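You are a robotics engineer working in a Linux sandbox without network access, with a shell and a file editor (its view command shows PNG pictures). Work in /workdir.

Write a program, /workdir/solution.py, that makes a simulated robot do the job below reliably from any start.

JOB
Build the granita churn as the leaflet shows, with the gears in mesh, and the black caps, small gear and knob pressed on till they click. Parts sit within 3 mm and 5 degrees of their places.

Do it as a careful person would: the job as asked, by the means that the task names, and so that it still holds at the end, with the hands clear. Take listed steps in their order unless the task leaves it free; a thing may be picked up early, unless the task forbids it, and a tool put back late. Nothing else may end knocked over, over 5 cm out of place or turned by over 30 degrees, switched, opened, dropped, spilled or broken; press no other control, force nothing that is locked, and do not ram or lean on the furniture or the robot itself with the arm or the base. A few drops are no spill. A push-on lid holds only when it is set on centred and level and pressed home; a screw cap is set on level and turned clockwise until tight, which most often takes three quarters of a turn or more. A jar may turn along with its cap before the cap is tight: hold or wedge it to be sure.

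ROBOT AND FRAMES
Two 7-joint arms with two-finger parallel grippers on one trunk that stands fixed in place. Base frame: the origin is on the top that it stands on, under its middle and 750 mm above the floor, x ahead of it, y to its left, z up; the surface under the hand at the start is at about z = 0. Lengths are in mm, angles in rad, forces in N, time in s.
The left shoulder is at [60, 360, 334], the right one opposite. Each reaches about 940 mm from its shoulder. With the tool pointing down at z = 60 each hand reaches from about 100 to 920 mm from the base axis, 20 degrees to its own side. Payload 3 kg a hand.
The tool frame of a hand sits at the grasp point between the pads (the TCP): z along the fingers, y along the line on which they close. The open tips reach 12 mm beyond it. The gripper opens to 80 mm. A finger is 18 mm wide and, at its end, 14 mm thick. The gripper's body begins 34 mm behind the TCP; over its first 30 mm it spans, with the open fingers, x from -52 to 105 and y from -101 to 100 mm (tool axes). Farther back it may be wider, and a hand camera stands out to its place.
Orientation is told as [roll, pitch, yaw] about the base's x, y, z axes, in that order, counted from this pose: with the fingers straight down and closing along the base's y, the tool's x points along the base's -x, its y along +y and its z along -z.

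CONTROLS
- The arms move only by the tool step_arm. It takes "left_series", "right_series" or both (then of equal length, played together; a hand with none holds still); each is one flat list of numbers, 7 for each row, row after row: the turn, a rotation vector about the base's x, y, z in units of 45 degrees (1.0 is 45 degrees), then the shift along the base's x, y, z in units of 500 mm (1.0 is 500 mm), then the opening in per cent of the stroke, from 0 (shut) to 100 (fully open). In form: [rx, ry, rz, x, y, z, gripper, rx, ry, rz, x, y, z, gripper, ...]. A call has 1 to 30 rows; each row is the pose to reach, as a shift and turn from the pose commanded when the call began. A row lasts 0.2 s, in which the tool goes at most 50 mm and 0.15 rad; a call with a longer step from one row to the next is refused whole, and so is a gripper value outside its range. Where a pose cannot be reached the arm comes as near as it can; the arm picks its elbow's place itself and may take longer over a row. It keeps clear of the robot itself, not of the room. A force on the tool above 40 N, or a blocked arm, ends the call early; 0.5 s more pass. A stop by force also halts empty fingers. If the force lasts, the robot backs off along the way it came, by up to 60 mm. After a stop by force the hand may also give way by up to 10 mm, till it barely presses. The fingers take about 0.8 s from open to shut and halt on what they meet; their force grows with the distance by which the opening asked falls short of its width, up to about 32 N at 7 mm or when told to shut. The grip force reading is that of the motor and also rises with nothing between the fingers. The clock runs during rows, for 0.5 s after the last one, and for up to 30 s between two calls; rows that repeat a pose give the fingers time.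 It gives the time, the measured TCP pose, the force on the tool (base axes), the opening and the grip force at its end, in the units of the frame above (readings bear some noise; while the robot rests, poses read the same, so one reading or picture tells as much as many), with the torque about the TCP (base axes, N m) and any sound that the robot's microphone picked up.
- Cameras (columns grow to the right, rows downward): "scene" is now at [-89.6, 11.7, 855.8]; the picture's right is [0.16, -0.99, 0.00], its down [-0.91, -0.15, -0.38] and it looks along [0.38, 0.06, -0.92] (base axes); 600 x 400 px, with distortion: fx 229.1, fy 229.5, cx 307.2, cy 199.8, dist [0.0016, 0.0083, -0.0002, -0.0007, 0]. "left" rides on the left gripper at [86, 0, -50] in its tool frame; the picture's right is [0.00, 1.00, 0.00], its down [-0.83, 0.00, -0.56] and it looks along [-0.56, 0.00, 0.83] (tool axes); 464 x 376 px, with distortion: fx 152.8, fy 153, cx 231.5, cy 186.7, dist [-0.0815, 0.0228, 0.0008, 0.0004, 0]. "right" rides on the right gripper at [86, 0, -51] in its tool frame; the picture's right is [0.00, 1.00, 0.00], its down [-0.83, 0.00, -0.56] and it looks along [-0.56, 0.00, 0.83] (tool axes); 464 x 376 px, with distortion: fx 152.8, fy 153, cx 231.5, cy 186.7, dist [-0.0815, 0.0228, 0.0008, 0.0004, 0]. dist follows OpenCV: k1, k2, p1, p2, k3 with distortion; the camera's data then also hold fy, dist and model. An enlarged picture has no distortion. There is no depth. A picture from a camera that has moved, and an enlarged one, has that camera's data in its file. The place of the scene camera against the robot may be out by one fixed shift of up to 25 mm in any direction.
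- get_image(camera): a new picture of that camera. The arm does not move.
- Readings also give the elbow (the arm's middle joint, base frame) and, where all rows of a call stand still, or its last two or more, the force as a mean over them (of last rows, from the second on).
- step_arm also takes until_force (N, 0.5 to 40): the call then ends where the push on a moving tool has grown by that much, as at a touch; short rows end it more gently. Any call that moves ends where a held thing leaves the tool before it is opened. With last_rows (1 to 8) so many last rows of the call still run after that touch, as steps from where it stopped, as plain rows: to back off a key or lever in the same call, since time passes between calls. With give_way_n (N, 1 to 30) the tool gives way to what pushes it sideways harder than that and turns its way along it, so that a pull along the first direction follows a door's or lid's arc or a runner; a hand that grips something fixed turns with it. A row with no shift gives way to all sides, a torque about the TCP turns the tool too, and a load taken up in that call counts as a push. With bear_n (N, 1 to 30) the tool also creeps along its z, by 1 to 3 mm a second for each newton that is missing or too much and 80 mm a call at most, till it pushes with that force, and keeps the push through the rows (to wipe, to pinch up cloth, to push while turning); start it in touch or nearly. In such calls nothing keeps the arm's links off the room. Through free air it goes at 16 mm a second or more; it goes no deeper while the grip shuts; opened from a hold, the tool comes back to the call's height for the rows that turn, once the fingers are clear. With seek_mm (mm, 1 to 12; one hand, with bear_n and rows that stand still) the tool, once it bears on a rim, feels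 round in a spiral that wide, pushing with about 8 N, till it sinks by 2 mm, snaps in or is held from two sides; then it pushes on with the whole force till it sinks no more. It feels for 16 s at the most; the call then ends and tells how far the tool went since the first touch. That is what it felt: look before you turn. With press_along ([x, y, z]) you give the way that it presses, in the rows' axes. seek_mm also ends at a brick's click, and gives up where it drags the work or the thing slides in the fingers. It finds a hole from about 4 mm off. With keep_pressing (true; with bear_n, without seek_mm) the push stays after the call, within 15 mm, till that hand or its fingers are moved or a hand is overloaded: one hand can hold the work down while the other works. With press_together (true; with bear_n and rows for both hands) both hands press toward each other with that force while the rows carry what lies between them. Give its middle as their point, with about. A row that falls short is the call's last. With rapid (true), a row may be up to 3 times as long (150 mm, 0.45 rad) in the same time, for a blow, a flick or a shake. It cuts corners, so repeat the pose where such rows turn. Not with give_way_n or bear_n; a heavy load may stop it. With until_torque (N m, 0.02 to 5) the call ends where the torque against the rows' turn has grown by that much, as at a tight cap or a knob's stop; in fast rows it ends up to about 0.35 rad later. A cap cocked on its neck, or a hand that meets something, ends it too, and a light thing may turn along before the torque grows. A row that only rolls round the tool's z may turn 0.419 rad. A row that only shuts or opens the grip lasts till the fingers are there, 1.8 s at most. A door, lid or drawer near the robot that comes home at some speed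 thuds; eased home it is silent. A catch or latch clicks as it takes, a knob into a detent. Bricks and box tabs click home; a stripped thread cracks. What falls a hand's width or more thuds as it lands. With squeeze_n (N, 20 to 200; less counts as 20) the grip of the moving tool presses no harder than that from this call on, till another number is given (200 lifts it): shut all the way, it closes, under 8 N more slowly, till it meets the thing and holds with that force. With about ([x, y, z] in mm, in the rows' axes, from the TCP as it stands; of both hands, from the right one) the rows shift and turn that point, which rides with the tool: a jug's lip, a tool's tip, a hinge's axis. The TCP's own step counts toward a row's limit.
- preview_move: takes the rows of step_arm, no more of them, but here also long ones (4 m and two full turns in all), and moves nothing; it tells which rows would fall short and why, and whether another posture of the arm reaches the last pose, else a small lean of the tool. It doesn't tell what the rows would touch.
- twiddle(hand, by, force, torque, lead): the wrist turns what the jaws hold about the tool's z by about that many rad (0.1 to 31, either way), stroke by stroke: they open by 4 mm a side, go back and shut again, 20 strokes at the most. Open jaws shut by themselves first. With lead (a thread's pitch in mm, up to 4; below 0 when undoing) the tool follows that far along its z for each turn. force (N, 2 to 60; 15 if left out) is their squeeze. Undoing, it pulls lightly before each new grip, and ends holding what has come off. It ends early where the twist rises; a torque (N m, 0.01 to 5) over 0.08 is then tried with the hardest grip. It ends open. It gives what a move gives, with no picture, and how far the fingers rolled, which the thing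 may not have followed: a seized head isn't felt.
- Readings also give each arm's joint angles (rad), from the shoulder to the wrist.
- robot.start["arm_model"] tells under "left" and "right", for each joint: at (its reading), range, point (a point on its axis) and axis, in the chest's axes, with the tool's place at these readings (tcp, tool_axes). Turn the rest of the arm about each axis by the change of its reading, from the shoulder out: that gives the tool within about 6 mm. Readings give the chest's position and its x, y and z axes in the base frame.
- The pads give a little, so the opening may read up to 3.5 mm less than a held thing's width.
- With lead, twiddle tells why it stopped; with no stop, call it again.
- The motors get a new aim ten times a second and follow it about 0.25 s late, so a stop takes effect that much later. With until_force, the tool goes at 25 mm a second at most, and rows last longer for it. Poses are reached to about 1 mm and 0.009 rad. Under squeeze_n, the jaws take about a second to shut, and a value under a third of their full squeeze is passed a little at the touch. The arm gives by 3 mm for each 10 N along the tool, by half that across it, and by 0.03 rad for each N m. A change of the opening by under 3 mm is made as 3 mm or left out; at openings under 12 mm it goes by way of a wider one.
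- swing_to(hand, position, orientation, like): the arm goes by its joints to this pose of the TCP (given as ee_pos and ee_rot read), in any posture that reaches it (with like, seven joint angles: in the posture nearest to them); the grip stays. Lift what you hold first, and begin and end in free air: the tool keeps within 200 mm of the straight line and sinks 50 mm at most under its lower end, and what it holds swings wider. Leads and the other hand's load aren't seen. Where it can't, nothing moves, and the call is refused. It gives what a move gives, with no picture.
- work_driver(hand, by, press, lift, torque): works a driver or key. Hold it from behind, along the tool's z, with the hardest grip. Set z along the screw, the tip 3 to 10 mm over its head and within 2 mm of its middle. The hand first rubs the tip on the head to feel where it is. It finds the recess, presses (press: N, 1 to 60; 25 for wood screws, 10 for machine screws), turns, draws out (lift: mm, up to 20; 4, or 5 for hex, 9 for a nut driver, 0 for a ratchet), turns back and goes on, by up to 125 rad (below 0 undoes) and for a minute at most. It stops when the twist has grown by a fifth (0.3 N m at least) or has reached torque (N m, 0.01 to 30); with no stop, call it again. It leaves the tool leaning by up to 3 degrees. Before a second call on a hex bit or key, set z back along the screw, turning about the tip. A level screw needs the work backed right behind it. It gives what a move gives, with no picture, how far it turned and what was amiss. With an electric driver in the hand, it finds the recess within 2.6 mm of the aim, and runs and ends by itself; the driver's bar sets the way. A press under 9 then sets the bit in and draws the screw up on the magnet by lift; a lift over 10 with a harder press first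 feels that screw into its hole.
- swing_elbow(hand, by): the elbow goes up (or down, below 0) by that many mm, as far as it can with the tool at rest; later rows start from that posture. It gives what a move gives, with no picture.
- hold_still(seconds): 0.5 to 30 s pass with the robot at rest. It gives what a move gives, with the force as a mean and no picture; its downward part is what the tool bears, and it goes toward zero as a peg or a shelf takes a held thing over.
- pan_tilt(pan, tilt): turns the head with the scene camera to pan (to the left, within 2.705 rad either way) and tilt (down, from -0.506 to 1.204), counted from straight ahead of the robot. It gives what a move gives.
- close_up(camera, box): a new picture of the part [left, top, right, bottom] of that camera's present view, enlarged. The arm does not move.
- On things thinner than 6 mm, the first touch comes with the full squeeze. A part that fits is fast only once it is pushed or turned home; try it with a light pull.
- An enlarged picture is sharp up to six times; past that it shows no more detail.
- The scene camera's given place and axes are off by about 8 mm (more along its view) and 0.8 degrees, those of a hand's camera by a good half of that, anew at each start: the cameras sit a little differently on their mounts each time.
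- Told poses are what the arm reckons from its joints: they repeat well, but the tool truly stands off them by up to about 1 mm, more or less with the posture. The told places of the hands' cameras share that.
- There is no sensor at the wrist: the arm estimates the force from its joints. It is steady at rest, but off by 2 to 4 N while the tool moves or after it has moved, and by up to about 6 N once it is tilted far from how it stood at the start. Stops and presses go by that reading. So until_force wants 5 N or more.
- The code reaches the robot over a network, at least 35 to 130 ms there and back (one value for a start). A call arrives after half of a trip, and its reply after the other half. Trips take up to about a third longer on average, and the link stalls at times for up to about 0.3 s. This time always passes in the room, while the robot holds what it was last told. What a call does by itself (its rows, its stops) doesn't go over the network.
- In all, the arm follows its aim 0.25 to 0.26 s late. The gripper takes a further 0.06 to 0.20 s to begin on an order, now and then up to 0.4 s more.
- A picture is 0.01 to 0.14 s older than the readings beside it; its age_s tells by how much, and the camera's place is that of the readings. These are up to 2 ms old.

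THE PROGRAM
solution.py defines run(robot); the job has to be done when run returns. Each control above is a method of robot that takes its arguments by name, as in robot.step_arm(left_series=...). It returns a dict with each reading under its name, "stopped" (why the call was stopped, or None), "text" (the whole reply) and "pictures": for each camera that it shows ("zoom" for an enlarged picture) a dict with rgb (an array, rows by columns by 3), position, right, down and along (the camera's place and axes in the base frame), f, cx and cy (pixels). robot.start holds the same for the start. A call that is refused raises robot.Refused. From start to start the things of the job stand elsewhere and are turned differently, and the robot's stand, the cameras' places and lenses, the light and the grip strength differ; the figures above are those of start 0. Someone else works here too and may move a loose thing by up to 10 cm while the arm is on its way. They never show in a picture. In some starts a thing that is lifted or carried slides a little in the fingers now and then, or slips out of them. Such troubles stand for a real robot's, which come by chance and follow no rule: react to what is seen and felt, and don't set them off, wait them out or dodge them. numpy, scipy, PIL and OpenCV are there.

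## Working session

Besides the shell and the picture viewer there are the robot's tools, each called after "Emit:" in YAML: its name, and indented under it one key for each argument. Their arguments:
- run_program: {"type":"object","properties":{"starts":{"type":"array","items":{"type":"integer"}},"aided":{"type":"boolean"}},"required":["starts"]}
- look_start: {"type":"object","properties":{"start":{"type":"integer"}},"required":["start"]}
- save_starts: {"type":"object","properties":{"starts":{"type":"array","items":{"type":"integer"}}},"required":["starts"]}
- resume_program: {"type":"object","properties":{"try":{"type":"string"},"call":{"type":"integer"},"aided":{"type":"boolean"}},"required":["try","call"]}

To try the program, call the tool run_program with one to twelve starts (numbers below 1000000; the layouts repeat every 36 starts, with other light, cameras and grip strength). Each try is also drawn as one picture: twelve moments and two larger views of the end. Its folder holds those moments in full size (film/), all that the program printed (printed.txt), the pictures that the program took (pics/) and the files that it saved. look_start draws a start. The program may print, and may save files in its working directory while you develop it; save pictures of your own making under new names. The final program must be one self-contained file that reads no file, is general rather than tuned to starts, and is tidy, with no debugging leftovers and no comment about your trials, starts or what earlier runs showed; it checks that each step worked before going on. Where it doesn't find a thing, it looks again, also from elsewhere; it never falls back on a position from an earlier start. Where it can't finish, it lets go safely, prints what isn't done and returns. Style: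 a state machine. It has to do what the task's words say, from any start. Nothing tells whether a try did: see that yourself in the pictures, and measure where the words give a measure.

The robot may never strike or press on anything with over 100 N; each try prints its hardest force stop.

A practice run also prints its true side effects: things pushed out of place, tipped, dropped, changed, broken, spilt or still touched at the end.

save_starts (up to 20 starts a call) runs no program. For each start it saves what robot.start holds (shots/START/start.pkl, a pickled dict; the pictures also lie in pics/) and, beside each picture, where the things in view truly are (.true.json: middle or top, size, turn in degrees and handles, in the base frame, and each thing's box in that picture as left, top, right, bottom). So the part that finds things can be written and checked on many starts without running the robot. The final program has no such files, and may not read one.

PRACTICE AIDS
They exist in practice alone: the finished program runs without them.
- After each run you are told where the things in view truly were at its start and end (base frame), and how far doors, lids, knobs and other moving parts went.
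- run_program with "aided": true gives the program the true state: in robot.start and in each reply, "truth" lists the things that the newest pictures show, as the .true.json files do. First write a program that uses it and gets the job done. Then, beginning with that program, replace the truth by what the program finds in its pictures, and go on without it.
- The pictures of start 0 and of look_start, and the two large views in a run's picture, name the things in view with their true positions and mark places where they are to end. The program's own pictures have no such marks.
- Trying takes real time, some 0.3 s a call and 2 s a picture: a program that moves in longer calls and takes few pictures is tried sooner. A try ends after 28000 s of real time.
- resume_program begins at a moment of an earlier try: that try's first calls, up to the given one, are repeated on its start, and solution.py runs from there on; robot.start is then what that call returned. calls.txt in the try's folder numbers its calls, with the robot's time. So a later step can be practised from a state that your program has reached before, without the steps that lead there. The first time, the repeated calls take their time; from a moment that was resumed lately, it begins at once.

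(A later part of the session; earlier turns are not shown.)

```bash
cd /workdir; cat src/a_geom.py src/b_shape.py src/c_parts.py
```

```text
"""Builds the granita churn of the leaflet with a two-armed robot.

The program is a state machine (class Churn, at the end of the file). It rests on
  - shapes of the parts and of the hand, which serve both for seeing and for keeping clear,
  - an edge fitter that finds a shape's pose in calibrated pictures,
  - a survey that maps the bench and proposes where each part lies,
  - an arm model that chooses postures and ways between them.
Lengths are in mm, angles in rad; a pose is a 4 x 4 matrix.
"""
import collections
import functools
import itertools

import cv2
import numpy as np
from scipy import ndimage
from scipy.sparse.csgraph import dijkstra
from scipy.spatial import ConvexHull, cKDTree
from scipy.spatial.transform import Rotation

# ---------------------------------------------------------------- poses

PI = np.pi
X, Y, Z = np.eye(3)
POINTING_DOWN = np.diag([-1.0, 1.0, -1.0, 1.0])


def shift(x=0.0, y=0.0, z=0.0):
    pose = np.eye(4)
    pose[:3, 3] = x, y, z
    return pose


def turn(rotvec):
    pose = np.eye(4)
    pose[:3, :3] = cv2.Rodrigues(np.asarray(rotvec, float))[0]
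    return pose


def standing(x, y, z=0.0, yaw=0.0):
    return shift(x, y, z) @ turn(Z * yaw)


def inverse(pose):
    back = np.eye(4)
    back[:3, :3] = pose[:3, :3].T
    back[:3, 3] = -pose[:3, :3].T @ pose[:3, 3]
    return back


def carry(pose, points):
    return np.asarray(points, float) @ pose[:3, :3].T + pose[:3, 3]


def tool_at(x, y, z, heading=0.0, lean=0.0):
    """A tool pose; the camera looks along `heading`, and a positive `lean` lifts the camera's side."""
    return standing(x, y, z, heading) @ turn(Y * lean) @ POINTING_DOWN


def origin(pose):
    return pose[:3, 3].copy()


def yaw_of(pose):
    return np.arctan2(pose[1, 0], pose[0, 0])


def tilt_of(pose):
    return np.arccos(np.clip(pose[2, 2], -1, 1))


def wrap(angle, period=2 * PI):
    return (angle + period / 2) % period - period / 2


def norm(vectors):
    return np.linalg.norm(vectors, axis=-1)


def unit(vectors):
    return vectors / np.maximum(norm(vectors), 1e-9)[..., None]


def rotvec_between(start, end):
    """The turn, about the base's axes, that takes one pose's axes to the other's."""
    return Rotation.from_matrix(end[:3, :3] @ start[:3, :3].T).as_rotvec()


def nudged(pose, step):
    """The pose shifted by step[:3] and turned by step[3:], both in its own axes."""
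    return pose @ shift(*step[:3]) @ turn(step[3:])


def raised(pose, height):
    return shift(z=height) @ pose


def circle(count, phase=0.0):
    angles = phase + np.arange(count) * 2 * PI / count
    return np.stack([np.cos(angles), np.sin(angles), np.zeros(count)], 1)


# ---------------------------------------------------------------- shapes

class Shape:
    """A rigid thing: rods and rings give its edges in a picture, convex solids give its bulk.

    Its `paint` holds for the solids that are added before bare() is called.
    """

    def __init__(self, paint=None):
        self.rods, self.rings, self.solids = [], [], []
        self.paint, self.painted = paint, np.inf

    def bare(self):
        self.painted = len(self.solids)

    def moved(self, pose):
        """The same shape, told in another frame."""
        shape, axes = Shape(self.paint), pose[:3, :3]
        shape.painted = self.painted
        shape.rods = [(carry(pose, a), carry(pose, b), *radii) for a, b, *radii in self.rods]
        shape.rings = [(carry(pose, centre), radius, axes @ own) for centre, radius, own in self.rings]
        shape.solids = [(normals @ axes.T, offsets + normals @ axes.T @ origin(pose)) for normals, offsets in self.solids]
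        return shape

    def rod(self, a, b, radius_a=0.0, radius_b=None):
        """A cone's two outlines; with no radius, a crease."""
        self.rods.append((np.array(a, float), np.array(b, float), radius_a,
                          radius_a if radius_b is None else radius_b))

    def path(self, corners):
        for a, b in zip(corners, corners[1:]):
            self.rod(a, b)

    def ring(self, centre, radius):
        self.rings.append((np.array(centre, float), radius, np.eye(3)))

    def block(self, low, high, pose=np.eye(4)):
        normals = np.vstack([np.eye(3), -np.eye(3)]) @ pose[:3, :3].T
        offsets = np.r_[np.maximum(low, high), -np.minimum(low, high)]
        self.solids.append((normals, offsets + normals @ origin(pose)))

    def hull(self, corners):
        planes = np.unique(ConvexHull(corners).equations.round(5), axis=0)
        self.solids.append((planes[:, :3], -planes[:, 3]))

    def rounded_block(self, low, high, radius):
        """A block with rounded edges, and its outline."""
        low, high = np.minimum(low, high) + radius, np.maximum(low, high) - radius
        corners = np.array(list(itertools.product(*zip(low, high))))
        for a, b in itertools.combinations(corners, 2):
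            if np.count_nonzero(a != b) == 1:
                self.rod(a, b, radius)
        normals = unit(np.array([n for n in itertools.product((-1.0, 0, 1), repeat=3) if any(n)]))
        self.solids.append((normals, (normals @ corners.T).max(1) + 0.92 * radius))

    def cone(self, x, y, radius_a, z_a, radius_b, z_b):
        around = circle(20)
        normals = np.vstack([unit(around * (z_b - z_a) + Z * (radius_a - radius_b)), Z, -Z])
        rim = np.array([x, y, z_a]) + around * radius_a * 0.987
        self.solids.append((normals, np.r_[(normals[:-2] * rim).sum(1), z_b, -z_a]))

    def turned(self, profile, x=0.0, y=0.0, plain=()):
        """A body of revolution from (radius, z) pairs, bottom first; `plain` pairs show no crease."""
        for index, (radius, z) in enumerate(profile):
            if index not in plain:
                self.ring((x, y, z), radius)
        for (radius_a, z_a), (radius_b, z_b) in zip(profile, profile[1:]):
            if z_b > z_a:
                self.rod((x, y, z_a), (x, y, z_b), radius_a, radius_b)
                self.cone(x, y, radius_a, z_a, radius_b, z_b)

    def edges(self, eye, spacing):
        """Points on the edges as seen from `eye`, hidden or not, and the edges' directions."""
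        points, directions = [np.zeros((0, 3))], [np.zeros((0, 3))]
        for a, b, radius_a, radius_b in self.rods:
            length = np.linalg.norm(b - a)
            lines = [(a, b)] if radius_a == radius_b == 0 else outlines(a, b, radius_a, radius_b, eye)
            count = max(1, round(length / spacing))
            for start, end in lines:
                points.append(start + np.outer((np.arange(count) + 0.5) / count, end - start))
                directions.append(np.tile(unit(end - start), (count, 1)))
        for centre, radius, axes in self.rings:
            around = circle(max(8, round(2 * PI * radius / spacing)), 0.1) @ axes.T
            points.append(centre + radius * around)
            directions.append(np.cross(axes[:, 2], around))
        return np.vstack(points), np.vstack(directions)

    def hits(self, points, eye, margin):
        """For each solid, grown by `margin`: the share of the way from `eye` to each point at which it is met."""
        rays, shares = points - eye, []
        for normals, offsets in self.solids:
            speed = normals @ rays.T
            when = (offsets + margin - normals @ eye)[:, None] / np.where(np.abs(speed) < 1e-9, 1e-9, speed)
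            enter = np.where(speed < 0, when, 0).max(0)
            leave = np.where(speed >= 0, when, np.inf).min(0)
            shares.append(np.where((0 < enter) & (enter < leave), enter, np.inf))
        return np.array(shares).reshape(len(self.solids), len(points))

    def hides(self, points, eye, margin=-0.15):
        return (self.hits(points, eye, margin) < 1).any(0)

    def shows_paint(self, points, eye):
        """Whether the line of sight through each point first meets a painted solid."""
        shares = self.hits(points, eye, 0.0)
        return np.isfinite(shares.min(0)) & (shares.argmin(0) < self.painted)

    def skin(self):
        """Points all over the shape's surface, a few millimetres apart."""
        eyes = 1e4 * np.vstack([np.eye(3), -np.eye(3)]) + 1.0
        outline = np.vstack([self.edges(eye, 3.0)[0] for eye in eyes[:2]])
        low, high = outline.min(0), outline.max(0)
        points = [outline]
        for axis, eye in zip(itertools.cycle(range(3)), eyes):
            spans = [[low[i]] if i == axis else np.arange(low[i] + 1, high[i], 5.0) for i in range(3)]
            grid = np.stack(np.meshgrid(*spans), -1).reshape(-1, 3)
            share = self.hits(grid, eye, 0.0).min(0)
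            met = np.isfinite(share)
            points.append(eye + (grid[met] - eye) * share[met, None])
        return thinned(np.vstack(points), 3.0)

    def distance(self, points):
        """A lower bound of each point's distance from the shape; below 0 inside it."""
        return np.min([(normals @ points.T - offsets[:, None]).max(0) for normals, offsets in self.solids], 0)


def thinned(points, cell):
    return points[np.unique(np.round(points / cell).astype(int), axis=0, return_index=True)[1]]


def as_balls(points, radius):
    return np.c_[points, np.full(len(points), radius)]


def outlines(a, b, radius_a, radius_b, eye):
    """The two lines along which a cone is seen edge-on."""
    length = np.linalg.norm(b - a)
    axis = (b - a) / length
    height = (eye - a) @ axis
    across = eye - a - height * axis
    cosine = (radius_a + (radius_b - radius_a) * height / length) / max(np.linalg.norm(across), 1e-9)
    if abs(cosine) >= 1:
        return []
    across = unit(across)
    sideways = np.cross(axis, across) * np.sqrt(1 - cosine ** 2)
    return [(a + radius_a * out, b + radius_b * out)
            for out in (across * cosine + sideways, across * cosine - sideways)]


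# ---------------------------------------------------------------- the kit and the hand
# Each part's frame has its origin in the middle of its foot, with z up as it is built in.

ANY = (-999, 999)
# Hue (degrees), saturation and lightness are counted against the bench's wood (see View.colours);
# `tint` is the way in which the tones change at an edge, from whatever lies around to this paint.
Paint = collections.namedtuple('Paint', 'hue saturation lightness tint')
TEAL = Paint((197, 222), (0.25, 9), ANY, (0, -1, -0.2))
BLUE = Paint((222, 255), (0.45, 9), ANY, (0, -0.5, -1))
YELLOW = Paint((72, 95), (0.85, 9), ANY, (0.3, 0, 1))
ORANGE = Paint((42, 71), (0.85, 9), ANY, (0, 1, 0.3))
RED = Paint((5, 42), (0.55, 9), ANY, (0, 1, 0))
BLACK = Paint(ANY, (-1, 0.42), (-9, -0.4), (-1, 0, 0))
WHITE = Paint(ANY, (-1, 0.22), (-0.1, 9), None)
GREY = Paint(ANY, (-1, 0.3), ANY, None)
WOOD = Paint((50, 78), (0.38, 0.76), ANY, None)

QUARTERS = [turn(Z * k * PI / 2) for k in range(4)]

POST_X, AXLE_X, CRANK_RADIUS = 85.0, 36.9, 15.8
FLOOR_Z, SLOT_Y, BRIDGE_Z, BRIDGE_THICKNESS, GEAR_THICKNESS = 12.0, 56.2, 140.5, 9.0, 12.0
CRANK_TO_TOOTH = np.radians(1.8)
FOOT_RADIUS = 100.0


def stand_shape():
    """The posts lie along x; the yellow badge faces -y."""
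    shape = Shape(TEAL)
    for pose in QUARTERS:
        for rim in ([(74, -68, 85), (74, 68, 85)], [(66.9, -67, 85), (66.9, 67, 85)]):
            shape.path(carry(pose, rim))
        shape.rod(*carry(pose, [(70, 70, 2), (70, 70, 83)]), 4.0)
        shape.block((66.9, -72, 0), (74, 72, 85), pose)
    shape.block((-67, -67, 0), (67, 67, FLOOR_Z))
    for side in (1, -1):
        shape.rounded_block((side * 72, -11.7, 46), (side * 95.3, 11.7, 83.4), 2.0)
    shape.bare()
    for pose in QUARTERS:
        shape.block((34, 34, 0), (66.9, 66.9, 84), pose)
    for side in (1, -1):
        shape.turned([(6.5, 84), (6.5, BRIDGE_Z), (4, BRIDGE_Z), (4, 161), (2.8, 163)], side * POST_X, plain=(0, 3))
    return shape


def pack_shape():
    shape = Shape(BLUE)
    shape.rounded_block((-33.05, -10.05, 0), (33.05, 10.05, 94.1), 3.0)
    return shape


def can_shape():
    shape = Shape(GREY)
    for z, radius in ((0, 42), (105, 42), (105, 39.9)):
        shape.ring((0, 0, z), radius)
    shape.rod((0, 0, 0), (0, 0, 105), 42)
    shape.cone(0, 0, 42, 0, 42, 3)
    for angle in np.arange(18) * PI / 9:
        shape.block((39.9, -7.2, 0), (41.3, 7.2, 105), turn(Z * angle))
    return shape


def paddle_shape():
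    shape = Shape(GREY)
    shape.turned([(5, 77.7), (5, 134.6), (4, 134.6), (4, 147.2), (2.8, 149)], plain=(0, 3))
    shape.cone(0, 0, 5, 0, 5, 77.7)
    for pose in QUARTERS:
        shape.block((0, -1.5, 0), (37.3, 1.5, 77.7), pose)
        for y in (1.5, -1.5):
            shape.path(carry(pose, [(6, y, 77.7), (37.3, y, 77.7), (37.3, y, 4)]))
            shape.path(carry(pose, [(6, y, 0), (34, y, 0)]))
    return shape


def lid_shape():
    shape = Shape(WHITE)
    shape.turned([(44, 7), (44, 10.3), (14, 10.3), (14, 27)])
    shape.ring((0, 0, 27), 5.6)
    shape.ring((0, 0, 0), 37)
    shape.cone(0, 0, 37, 0, 39.3, 7)
    return shape


def bridge_shape():
    """The axle of the large gear stands on +x."""
    shape, top = Shape(TEAL), BRIDGE_THICKNESS
    shape.rounded_block((-99.2, -15.05, 0), (99.2, 15.05, top - 0.2), 0.0)
    shape.bare()
    for x, radius in ((0, 5.8), (POST_X, 4.5), (-POST_X, 4.5)):
        shape.ring((x, 0, top - 0.2), radius)
    shape.turned([(8.05, top - 0.2), (8.05, top + 0.9), (4, top + 0.9), (4, 23.5), (2.8, 25.3)], AXLE_X, plain=(0, 3))
    return shape


def cap_shape():
    shape = Shape(BLACK)
    shape.turned([(10, 0), (10, 16), (8, 18)])
    return shape


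def add_teeth(shape, count, root, tip, half, phase=0.0):
    for angle in phase + np.arange(count) * 2 * PI / count:
        pose, top = turn(Z * angle), GEAR_THICKNESS - 0.9
        shape.path(carry(pose, [(tip, 0, 0.9), (tip, 0, top)]))
        for side in (1, -1):
            shape.path(carry(pose, [(root + 0.5, side * half, top), (tip, side * 0.3, top)]))
        flank = [(root - 1, half), (root + 0.5, half), (tip, 0.3)]
        shape.hull(carry(pose, [(x, side * y, z) for x, y in flank for side in (1, -1) for z in (0.9, top)]))


def small_gear_shape():
    """A tooth points along x."""
    shape = Shape(ORANGE)
    shape.turned([(9.65, 0), (9.65, GEAR_THICKNESS)], plain=(0, 1))
    shape.turned([(8.5, GEAR_THICKNESS), (8.5, 20.5), (7, 22)], plain=(0,))
    add_teeth(shape, 12, 9.65, 13.7, 1.4)
    return shape


def large_gear_shape():
    """The crank pin stands on +x."""
    shape = Shape(YELLOW)
    shape.turned([(21.65, 0), (21.65, GEAR_THICKNESS)], plain=(0,))
    shape.ring((0, 0, GEAR_THICKNESS), 4.4)
    add_teeth(shape, 24, 21.65, 25.7, 1.1, CRANK_TO_TOOTH)
    shape.bare()
    shape.turned([(3, GEAR_THICKNESS), (3, 24), (2, 25.6)], CRANK_RADIUS, plain=(1,))
    return shape


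def knob_shape():
    """The bore is in the narrow end, at the origin."""
    shape = Shape(RED)
    shape.turned([(8.5, 0), (8.4, 14.5), (9.5, 28.5), (6.2, 33)], plain=(1, 2))
    return shape


def trunk_shape(shoulders):
    """The camera's mast and the arms' feet, which overhang the bench."""
    shape = Shape()
    shape.turned([(45, 0), (45, 85)])
    shape.rounded_block((-92, -27, 83), (74, 27, 107), 0.0)
    shape.rod((0, 0, 105), (-140, 0, 800), 16)
    for x, y, _ in shoulders:
        shape.turned([(73, 0), (70, 33), (FOOT_RADIUS, 33), (FOOT_RADIUS, 260)], x, y)
        shape.rounded_block((x - 150, y - 92, 0), (x - 12, y + 92, 25), 0.0)
        shape.rounded_block((x - 140, y - 72, 25), (x - 20, y + 72, 80), 0.0)
    return shape


@functools.cache
def hand_shape(gap):
    """The gripper with its camera, in the tool's frame."""
    shape = Shape()
    for side in (1, -1):
        for sections in ([(9, 0, 14.5, 11.7), (9.5, 0, 17, -7)],
                         [(9.5, 8, 17, -7), (10.5, 10, 26, -25), (10.5, 10, 26.5, -36)]):
            shape.hull([(x, side * (gap / 2 + y), z) for half, inner, outer, z in sections
                        for x in (half, -half) for y in (inner, outer)])
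    body = [(14, 92, -34.5), (19, 101, -50), (20, 104, -101), (32, 35, -101)]
    shape.hull([(a * x, b * y, z) for x, y, z in body for a in (1, -1) for b in (1, -1)])
    shape.block((-52, -17, -88), (-20, 17, -44))
    for half, section in ((16, [(92, -47), (109, -72), (90, -86), (73, -61)]),
                          (12, [(25, -102), (25, -88), (82, -66), (85, -80)])):
        shape.hull([(x, y, z) for x, z in section for y in (half, -half)])
    shape.cone(0, 0, 48, -240, 46, -101)
    return shape


@functools.cache
def hand_corners(gap):
    """The points of the gripper that can come nearest to the bench."""
    corners = [(x, side * (gap / 2 + y), 11.7) for x in (9, -9) for y in (0, 14.5) for side in (1, -1)]
    corners += [(x, y, z) for x, half, z in ((14, 92, -34.5), (-14, 92, -34.5), (19, 101, -50), (-19, 101, -50),
                                             (-52, 17, -44), (-52, 17, -88), (92, 16, -47), (109, 16, -72))
                for y in (half, -half)]
    return np.vstack([corners, circle(12) * 47 - Z * 101])
```

```bash
cd /workdir; cat src/e_arm.py src/f_hand.py
```

```text
# ---------------------------------------------------------------- the arms' geometry

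UPPER_ARM, FOREARM, WRIST = np.array([82.5, 0, 316]), np.array([-82.5, 0, 384]), np.array([-88.0, 0, 207])
MAST_BALLS = np.array([(21 - 0.2 * z, 0, z, 22) for z in range(120, 800, 30)] + [(-110, 0, 850, 80)], float)
# Balls (x, y, z, radius) around each link of the right arm, in that link's frame.
LINK_BALLS = [np.array(balls, float) for balls in (
    [(0, 0, 110, 62), (0, 0, 190, 62), (30, 0, 265, 62), (82.5, 50, 316, 62), (82.5, -50, 316, 62)],
    [(-70, 0, 60, 62), (-82.5, 0, 130, 60), (-82.5, 0, 195, 58)],
    [(0, 55, -130, 45), (0, 75, -65, 42), (0, 60, 0, 60)],
    [(0, 0, 0, 56), (-88, 0, -35, 50), (-88, 0, 20, 50), (-88, 0, 75, 48)],
    [(0, y, -68, 40) for y in (-70, -25, 25, 70)] + [(90, 0, -68, 26), (-40, 0, -65, 28),
                                                     (0, 45, -12, 26), (0, -45, -12, 26), (0, 0, -10, 24)])]
UPPER_BALLS, HAND_BALLS = len(LINK_BALLS[0]), len(LINK_BALLS[-1])


def about_z(angles):
    cos, sin, zero = np.cos(angles), np.sin(angles), np.zeros_like(angles)
    return np.stack([cos, -sin, zero, sin, cos, zero, zero, zero, zero + 1], -1).reshape(zero.shape + (3, 3))


def about_y(angles):
    cos, sin, zero = np.cos(angles), np.sin(angles), np.zeros_like(angles)
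    return np.stack([cos, zero, sin, zero, zero + 1, zero, -sin, zero, cos], -1).reshape(zero.shape + (3, 3))


def ball_gaps(balls, others):
    """The least gap between each set of `balls` and the `others`."""
    apart = norm(balls[..., None, :3] - others[:, :3]) - balls[..., None, 3] - others[:, 3]
    return apart.min((-2, -1))


class Arm:
    """Kinematics of one arm; the left one is the mirror image of the right."""

    def __init__(self, model, chest):
        self.side = np.sign(model['axis'][0][2])
        self.signs = np.where(np.arange(7) % 2, 1.0, self.side)
        self.shoulder = np.add(model['point'][0], chest)
        self.limits = np.array(model['range'])
        x, y, top = self.shoulder
        self.column = np.array([(x, y, z, 66) for z in np.arange(40, top - 30, 50)]
                               + [(x, y, top, 90), (x - 80, y, 45, 85)])

    def links(self, joints):
        """The (origin, axes) of the upper arm, elbow, forearm, wrist and tool."""
        q = np.moveaxis(np.asarray(joints, float) * self.signs, -1, 0)
        upper = about_z(q[0]) @ about_y(q[1]) @ about_z(q[2])
        lower = upper @ about_y(q[3])
        fore = lower @ about_z(q[4])
        hand = fore @ about_y(q[5])
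        elbow = self.shoulder + upper @ UPPER_ARM
        wrist = elbow + lower @ FOREARM
        return [(self.shoulder + 0 * elbow, upper), (elbow, lower), (wrist, fore), (wrist, hand),
                (wrist + hand @ WRIST, hand @ about_z(q[6]))]

    def tool(self, joints):
        pose = np.eye(4)
        pose[:3, 3], pose[:3, :3] = self.links(joints)[-1]
        return pose

    def balls(self, joints, load=np.zeros((0, 4))):
        """Balls around the moving links, and around the `load` (tool frame), for each posture."""
        sets = []
        mirrored = [balls * (1, self.side, 1, 1) for balls in LINK_BALLS]
        for (place, axes), balls in zip(self.links(joints), mirrored[:-1] + [np.vstack([load, mirrored[-1]])]):
            centres = place[..., None, :] + balls[:, :3] @ np.swapaxes(axes, -1, -2)
            sets.append(np.concatenate([centres, np.broadcast_to(balls[:, 3:], centres.shape[:-1] + (1,))], -1))
        return np.concatenate(sets, -2)

    def postures(self, pose, count=200):
        """The ways to reach a pose with the elbow more or less up, out of `count` angles of the last joint."""
        last = np.linspace(*self.limits[6], count + 2)[1:-1] * self.side
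        hand = pose[:3, :3] @ about_z(-last)
        wrist = origin(pose) - self.shoulder - hand @ WRIST
        in_hand = np.einsum('nji,nj->ni', hand, wrist)
        a, b = norm(UPPER_ARM), norm(FOREARM)
        branches = []
        with np.errstate(invalid='ignore'):
            bend = (np.arccos(((wrist ** 2).sum(1) - a * a - b * b) / (2 * a * b))
                    + np.arctan2(UPPER_ARM[0], UPPER_ARM[2]) - np.arctan2(FOREARM[0], FOREARM[2]))
            in_lower = about_y(-bend) @ UPPER_ARM + FOREARM
            spread = np.arccos(in_lower[:, 2] / np.hypot(in_hand[:, 0], in_hand[:, 2]))
            for flip in (1, -1):
                nod = wrap(flip * spread - np.arctan2(in_hand[:, 0], in_hand[:, 2]) - 1.3) + 1.3
                in_fore = np.einsum('nij,nj->ni', about_y(nod), in_hand)
                twist = wrap(np.arctan2(0 * bend, in_lower[:, 0]) - np.arctan2(in_fore[:, 1], in_fore[:, 0]))
                upper = hand @ about_y(-nod) @ about_z(-twist) @ about_y(-bend)
                for lean in (1, -1):
                    branches.append(np.stack([np.arctan2(lean * upper[:, 1, 2], lean * upper[:, 0, 2]),
                                              lean * np.arccos(np.clip(upper[:, 2, 2], -1, 1)),
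                                              np.arctan2(lean * upper[:, 2, 1], -lean * upper[:, 2, 0]),
                                              bend, twist, nod, last], 1))
            joints = np.vstack(branches) * self.signs
            return joints[(self.slack(joints) > 0.03).all(1) & (np.abs(joints[:, 2]) < 1.4)]

    def slack(self, joints):
        """How far each joint is from its stops; a stretched elbow counts as at a stop."""
        low = np.where(np.arange(7) == 3, 0.62, self.limits[:, 0])
        return np.minimum(joints - low, self.limits[:, 1] - joints)


class Trunk:
    """The robot's fixed parts, and the fences that its own guard draws around each arm's foot and shoulder."""

    SHOULDER_FENCE = 135.0

    def __init__(self, shoulders):
        self.shape, self.shoulders, self.axes = trunk_shape(shoulders), np.array(shoulders), np.array(shoulders)[:, :2]
        fences = [(x, y, z) + (FOOT_RADIUS + 4) * circle(120) for x, y in self.axes for z in range(4, 260, 5)]
        outside = self.shape.skin[norm(self.shape.skin[:, None, :2] - self.axes).min(1) > FOOT_RADIUS + 2]
        self.balls = np.vstack([as_balls(outside, 4.0), as_balls(np.vstack(fences), 0.0)])

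    def way_out(self, points):
        """The shift that takes points on the bench out from under the arms' feet."""
        nearest = min((points[:, None, :2] - self.axes).reshape(-1, 2), key=norm)
        return np.r_[unit(nearest) * max(FOOT_RADIUS + 7 - norm(nearest), 0), 0]


class Room:
    """What an arm has to keep clear of: small balls on things, the bench, the walls and the rest of the robot."""

    def __init__(self, things, walls, trunk, robot_balls):
        self.things = np.vstack([things, trunk.balls])
        self.walls, self.trunk, self.robot_balls = np.array(walls), trunk, robot_balls
        self.tree = cKDTree(self.things[:, :3], balanced_tree=False)

    def around_hand(self, pose, gap):
        """The room left around the gripper; the fingertips may come close to the bench."""
        corners = carry(pose, hand_corners(round(gap)))
        if corners[:8, 2].min() < 0.8:
            return -1.0
        room = min(30.0, corners[8:, 2].min(), (self.walls - corners[:, :2]).min(),
                   norm(corners[:, None] - self.trunk.shoulders).min() - Trunk.SHOULDER_FENCE)
        near = self.things[self.tree.query_ball_point(carry(pose, Z * -55), 150)]
        local = carry(inverse(pose), near[:, :3])
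        close = (np.abs(local[:, 0] - 28) < 115) & (local[:, 2] < 42)
        return (hand_shape(round(gap)).distance(local[close]) - near[close, 3]).min(initial=room)

    def around_points(self, points):
        apart, index = self.tree.query(points, eps=0.08, distance_upper_bound=130)
        return apart - self.things[np.minimum(index, len(self.things) - 1), 3]

    def around_arm(self, arm, joints, load=np.zeros((0, 4)), with_hand=True):
        """The room left around the arm in each posture."""
        balls = arm.balls(joints, load)
        tested = balls if with_hand else balls[..., :-HAND_BALLS - len(load), :]
        room = np.min([self.around_points(tested[..., :3]), tested[..., 2], (self.walls - tested[..., :2]).min(-1)], 0)
        return np.min([(room - tested[..., 3]).min(-1), ball_gaps(tested, self.robot_balls),
                       ball_gaps(balls[..., UPPER_BALLS + 1:, :], arm.column) + 8], 0)

    def around_trunk(self, points):
        return self.trunk.shape.distance(points).min()

    def best_posture(self, arm, poses, bound=np.inf):
        """The cost of the best way through `poses`, and its posture at the first; None if none is within `bound`."""
        chain = []
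        for pose in reversed(poses):
            options = arm.postures(pose)
            if not len(options):
                return None
            chain.insert(0, options[norm(chain[0][:, None] - options).argmin(1)] if chain else options)
        joints = np.stack(chain, 1)
        joints = joints[np.abs(np.diff(joints, axis=1)).max((1, 2), initial=0) < 0.9]
        cost = (joints ** 2 @ (0.04, 0, 0.5, 0, 0.15, 0, 0)).max(1)
        cost += 6 * np.maximum(0.25 - arm.slack(joints), 0).sum(2).max(1)
        order = cost.argsort()[:min(40, (cost < bound).sum())]
        if not len(order):
            return None
        room = self.around_arm(arm, joints[order], with_hand=False).min(1)
        cost = np.where(room > 12, cost[order] + np.maximum(60 - room, 0) / 25, np.inf)
        return (cost.min(), joints[order[cost.argmin()], 0]) if cost.min() < bound else None

    def waypoints(self, arm, start, goal, load):
        """Clear postures scattered around the straight way between two, with the hand hardly more tilted."""
        dice, count = np.random.default_rng(0), 1500
        shares = np.clip(dice.uniform(-0.3, 1.3, (count, 1)), 0, 1)
        scatter = dice.normal(size=(count, 7)) * dice.uniform(0.08, 0.6, (count, 1))
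        scatter[:, 5] = 0.3 * scatter[:, 5] - scatter[:, 1] - scatter[:, 3]
        joints = np.vstack([start, goal, start + shares * (goal - start) + scatter * (1, 0.8, 0.6, 0.8, 0.4, 1, 1)])
        tilts = np.arccos(-arm.links(joints)[-1][1][:, 2, 2].clip(-1, 1))
        joints = joints[2:][(tilts[2:] < tilts[:2].max() + 0.45) & (arm.slack(joints[2:]) > 0.08).all(1)]
        return joints[self.around_arm(arm, joints, load) > 35][:130]

    def routes(self, arm, start, goal, load):
        """Yields clear ways between two postures as lists of postures, the shorter ones first."""
        ends = self.around_arm(arm, np.array([start, goal]), load)

        @functools.cache
        def clear(a, b):
            joints = np.linspace(nodes[a], nodes[b], 2 + int(np.abs(nodes[b] - nodes[a]).max() / 0.04))
            needed = np.min([np.full(len(joints), 25.0)] + [room - 4 + 25 * np.abs(joints - end)[:, :6].max(1)
                                                            for end, room in zip((start, goal), ends)], 0)
            return (self.around_arm(arm, joints, load) > needed).all()

        nodes = np.array([start, goal])
        if clear(0, 1):
            yield [goal]
        nodes = np.vstack([nodes, self.waypoints(arm, start, goal, load)])
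        lengths = norm((nodes[:, None] - nodes) * (1, 1, 0.7, 0.8, 0.5, 0.5, 0.3)) + 0.3
        lengths[0, 1] = np.inf
        for _ in range(900):
            before, way = dijkstra(lengths, indices=0, return_predecessors=True)[1], [1]
            while way[0] > 0:
                way.insert(0, before[way[0]])
            if way[0] < 0:
                return
            legs = list(zip(way, way[1:]))
            blocked = next((leg for leg in legs[:1] + legs[:0:-1] if not clear(*sorted(leg))), None)
            if blocked is None:
                yield list(nodes[way[1:]])
            lengths[blocked or legs[0]] = np.inf

# ---------------------------------------------------------------- driving the hands

class Trouble(Exception):
    """A step did not go as planned; the state machine decides what to do about it."""


class NoWay(Trouble):
    """An arm found no clear way to where it should go."""


class Lost(Trouble):
    """A part is not where it should be."""


class StandMoved(Trouble):
    """The stand is not where it was."""


class Hand:
    """One arm with its gripper and camera."""

    STROKE = 80.0

    def __init__(self, robot, name):
        self.robot, self.name, self.reading = robot, name, robot.start
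        self.arm = Arm(robot.start['arm_model'][name], robot.start['chest position'])
        self.lens = robot.start['pictures'][name]
        self.mounts = [inverse(self.pose) @ camera_pose(self.lens)]
        self.correction, self.aimed = np.eye(4), False
        self.opening = self.STROKE
        self.load, self.held_gap = np.zeros((0, 4)), 0.0
        self.clicks, self.wood = 0, None

    @property
    def pose(self):
        pose = shift(*self.reading[self.name + '_ee_pos'])
        pose[:3, :3] = Rotation.from_euler('xyz', self.reading[self.name + '_ee_rot']).as_matrix()
        return pose @ POINTING_DOWN

    @property
    def joints(self):
        return np.array(self.reading[self.name + '_joint angles'])

    @property
    def gap(self):
        return self.reading[self.name + '_finger_gap']

    @property
    def force(self):
        return np.array(self.reading[self.name + '_force'])

    @property
    def mount(self):
        """Where the camera is told to sit on the tool, averaged over the readings."""
        mount = shift(*np.median([origin(pose) for pose in self.mounts], 0))
        mount[:3, :3] = Rotation.from_matrix([pose[:3, :3] for pose in self.mounts]).mean().as_matrix()
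        return mount

    def take_on(self, points):
        """From now on the hand carries a thing with these points (tool frame)."""
        self.load, self.held_gap = as_balls(thinned(points, 20), 12.0), self.gap

    def unload(self):
        self.load, self.held_gap = np.zeros((0, 4)), 0.0

    def note(self, reading):
        self.reading = reading
        self.clicks += any(word in str(reading.get('heard')) for word in ('snap', 'click'))
        if self.gap < max(self.held_gap - 5, self.held_gap / 2):
            self.unload()
            raise Lost(f'the {self.name} hand has lost its load')
        return reading

    def series(self, steps):
        return {self.name + '_series': [float(value) for step in steps for value in (
            *np.divide(step[3:], PI / 4), *np.divide(step[:3], 500), 100 * self.opening / self.STROKE)]}

    def can_follow(self, poses):
        """Whether the robot itself finds the way through these poses in reach."""
        steps = [np.r_[origin(pose) - origin(self.pose), rotvec_between(self.pose, pose)] for pose in poses]
        return 'every row is in reach' in self.robot.preview_move(**self.series(steps))['text']

    def rows(self, steps, **options):
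        """Plays steps (shift, turn) from the commanded pose; tells whether all of them were played."""
        reading = self.note(self.robot.step_arm(**self.series(steps), **options))
        if any('out of reach' in key for key in reading):
            raise Trouble(f'the {self.name} arm fell short of its pose')
        return not reading['stopped']

    def slide(self, way, turning=(0, 0, 0), pace=30.0, **options):
        """Moves the tool by `way` in a straight line, `pace` mm to a row; tells whether nothing stopped it."""
        count = max(1, int(np.ceil(max(norm(way) / pace, norm(turning) / 0.11))))
        step = np.r_[way, turning] / count
        return all(self.rows(np.outer(np.arange(1, min(30, count - done) + 1), step), **options)
                   for done in range(0, count, 30))

    def move(self, pose, **options):
        if not self.slide(origin(pose) - origin(self.pose), rotvec_between(self.pose, pose), **options):
            raise Trouble(f'the {self.name} hand was stopped on its way')

    def align(self, pose, points):
        """Moves to a pose and takes up what the arm lags, till `points` (tool frame) are over their places."""
        for _ in range(4):
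            self.move(pose)
            if norm((carry(pose, points) - carry(self.pose, points))[:, :2]).max() < 0.6:
                break

    def grip(self, opening, **options):
        self.opening = float(np.clip(opening, 0, self.STROKE))
        self.rows(np.zeros((1, 6)), **options)

    def wait(self, seconds=0.5):
        self.note(self.robot.hold_still(seconds=seconds))

    def travel(self, goal, room):
        """Goes by the joints to a posture, on a way that is clear of the room."""
        for _ in range(3):
            start = self.joints
            for way in itertools.islice(room.routes(self.arm, start, goal, self.load), 4):
                try:
                    for begin, end in zip([start] + way, way):
                        count = int(np.ceil(np.abs(end - begin)[:6].max() / 1.0 + 1e-6))
                        for joints in np.linspace(begin, end, count + 1)[1:]:
                            self.swing(joints)
                    return
                except self.robot.Refused:
                    if np.abs(self.joints - start).max() > 0.05:
                        break
            else:
                break
        raise NoWay(f'the {self.name} arm found no clear way')

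    def swing(self, joints):
        pose = self.arm.tool(joints)
        angles = Rotation.from_matrix((pose @ POINTING_DOWN)[:3, :3]).as_euler('xyz')
        reading = self.note(self.robot.swing_to(hand=self.name, position=origin(pose).tolist(),
                                                orientation=angles.tolist(), like=joints.tolist()))
        if reading['stopped']:
            raise Trouble(f'the {self.name} arm was stopped on its way: {reading["stopped"]}')

    def view(self, picture):
        told = camera_pose(picture)
        self.mounts = self.mounts[-40:] + [inverse(self.pose) @ told]
        tool = told @ inverse(self.mount)
        view = View(picture, told @ self.correction, [(hand_shape(round(self.gap)), tool)], self.wood)
        view.hand, view.told, view.tool = self, told, tool
        return view

    def look_wide(self):
        return self.view(self.robot.get_image(camera=self.name)['pictures'][self.name])

    def look(self, box):
        box = [int(round(value)) for value in box]
        return self.view(self.robot.close_up(camera=self.name, box=box)['pictures']['zoom'])

    def look_at(self, points, margin):
        """An enlarged picture that takes in the points and `margin` mm around them."""
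        lens = self.lens
        local = carry(inverse(self.pose @ self.mount @ self.correction), np.atleast_2d(points))
        depth = np.maximum(local[:, 2:], 30)
        flat = np.clip(local[:, :2] / depth, -1.6, 1.6)
        square = (flat ** 2).sum(1, keepdims=True)
        bulge = 1 + lens['dist'][0] * square + lens['dist'][1] * square ** 2
        pixels = (lens['cx'], lens['cy']) + lens['f'] * flat * bulge
        extra = lens['f'] * margin / depth * np.sqrt(1 + square)
        size = np.array(lens['rgb'].shape[1::-1])
        low, high = (pixels - extra).min(0), (pixels + extra).max(0)
        half = size / 2 * np.clip(((high - low) / size).max(), 1 / 6, 1)
        middle = np.clip((low + high) / 2, half, size - half)
        return self.look(np.r_[middle - half, middle + half])
```

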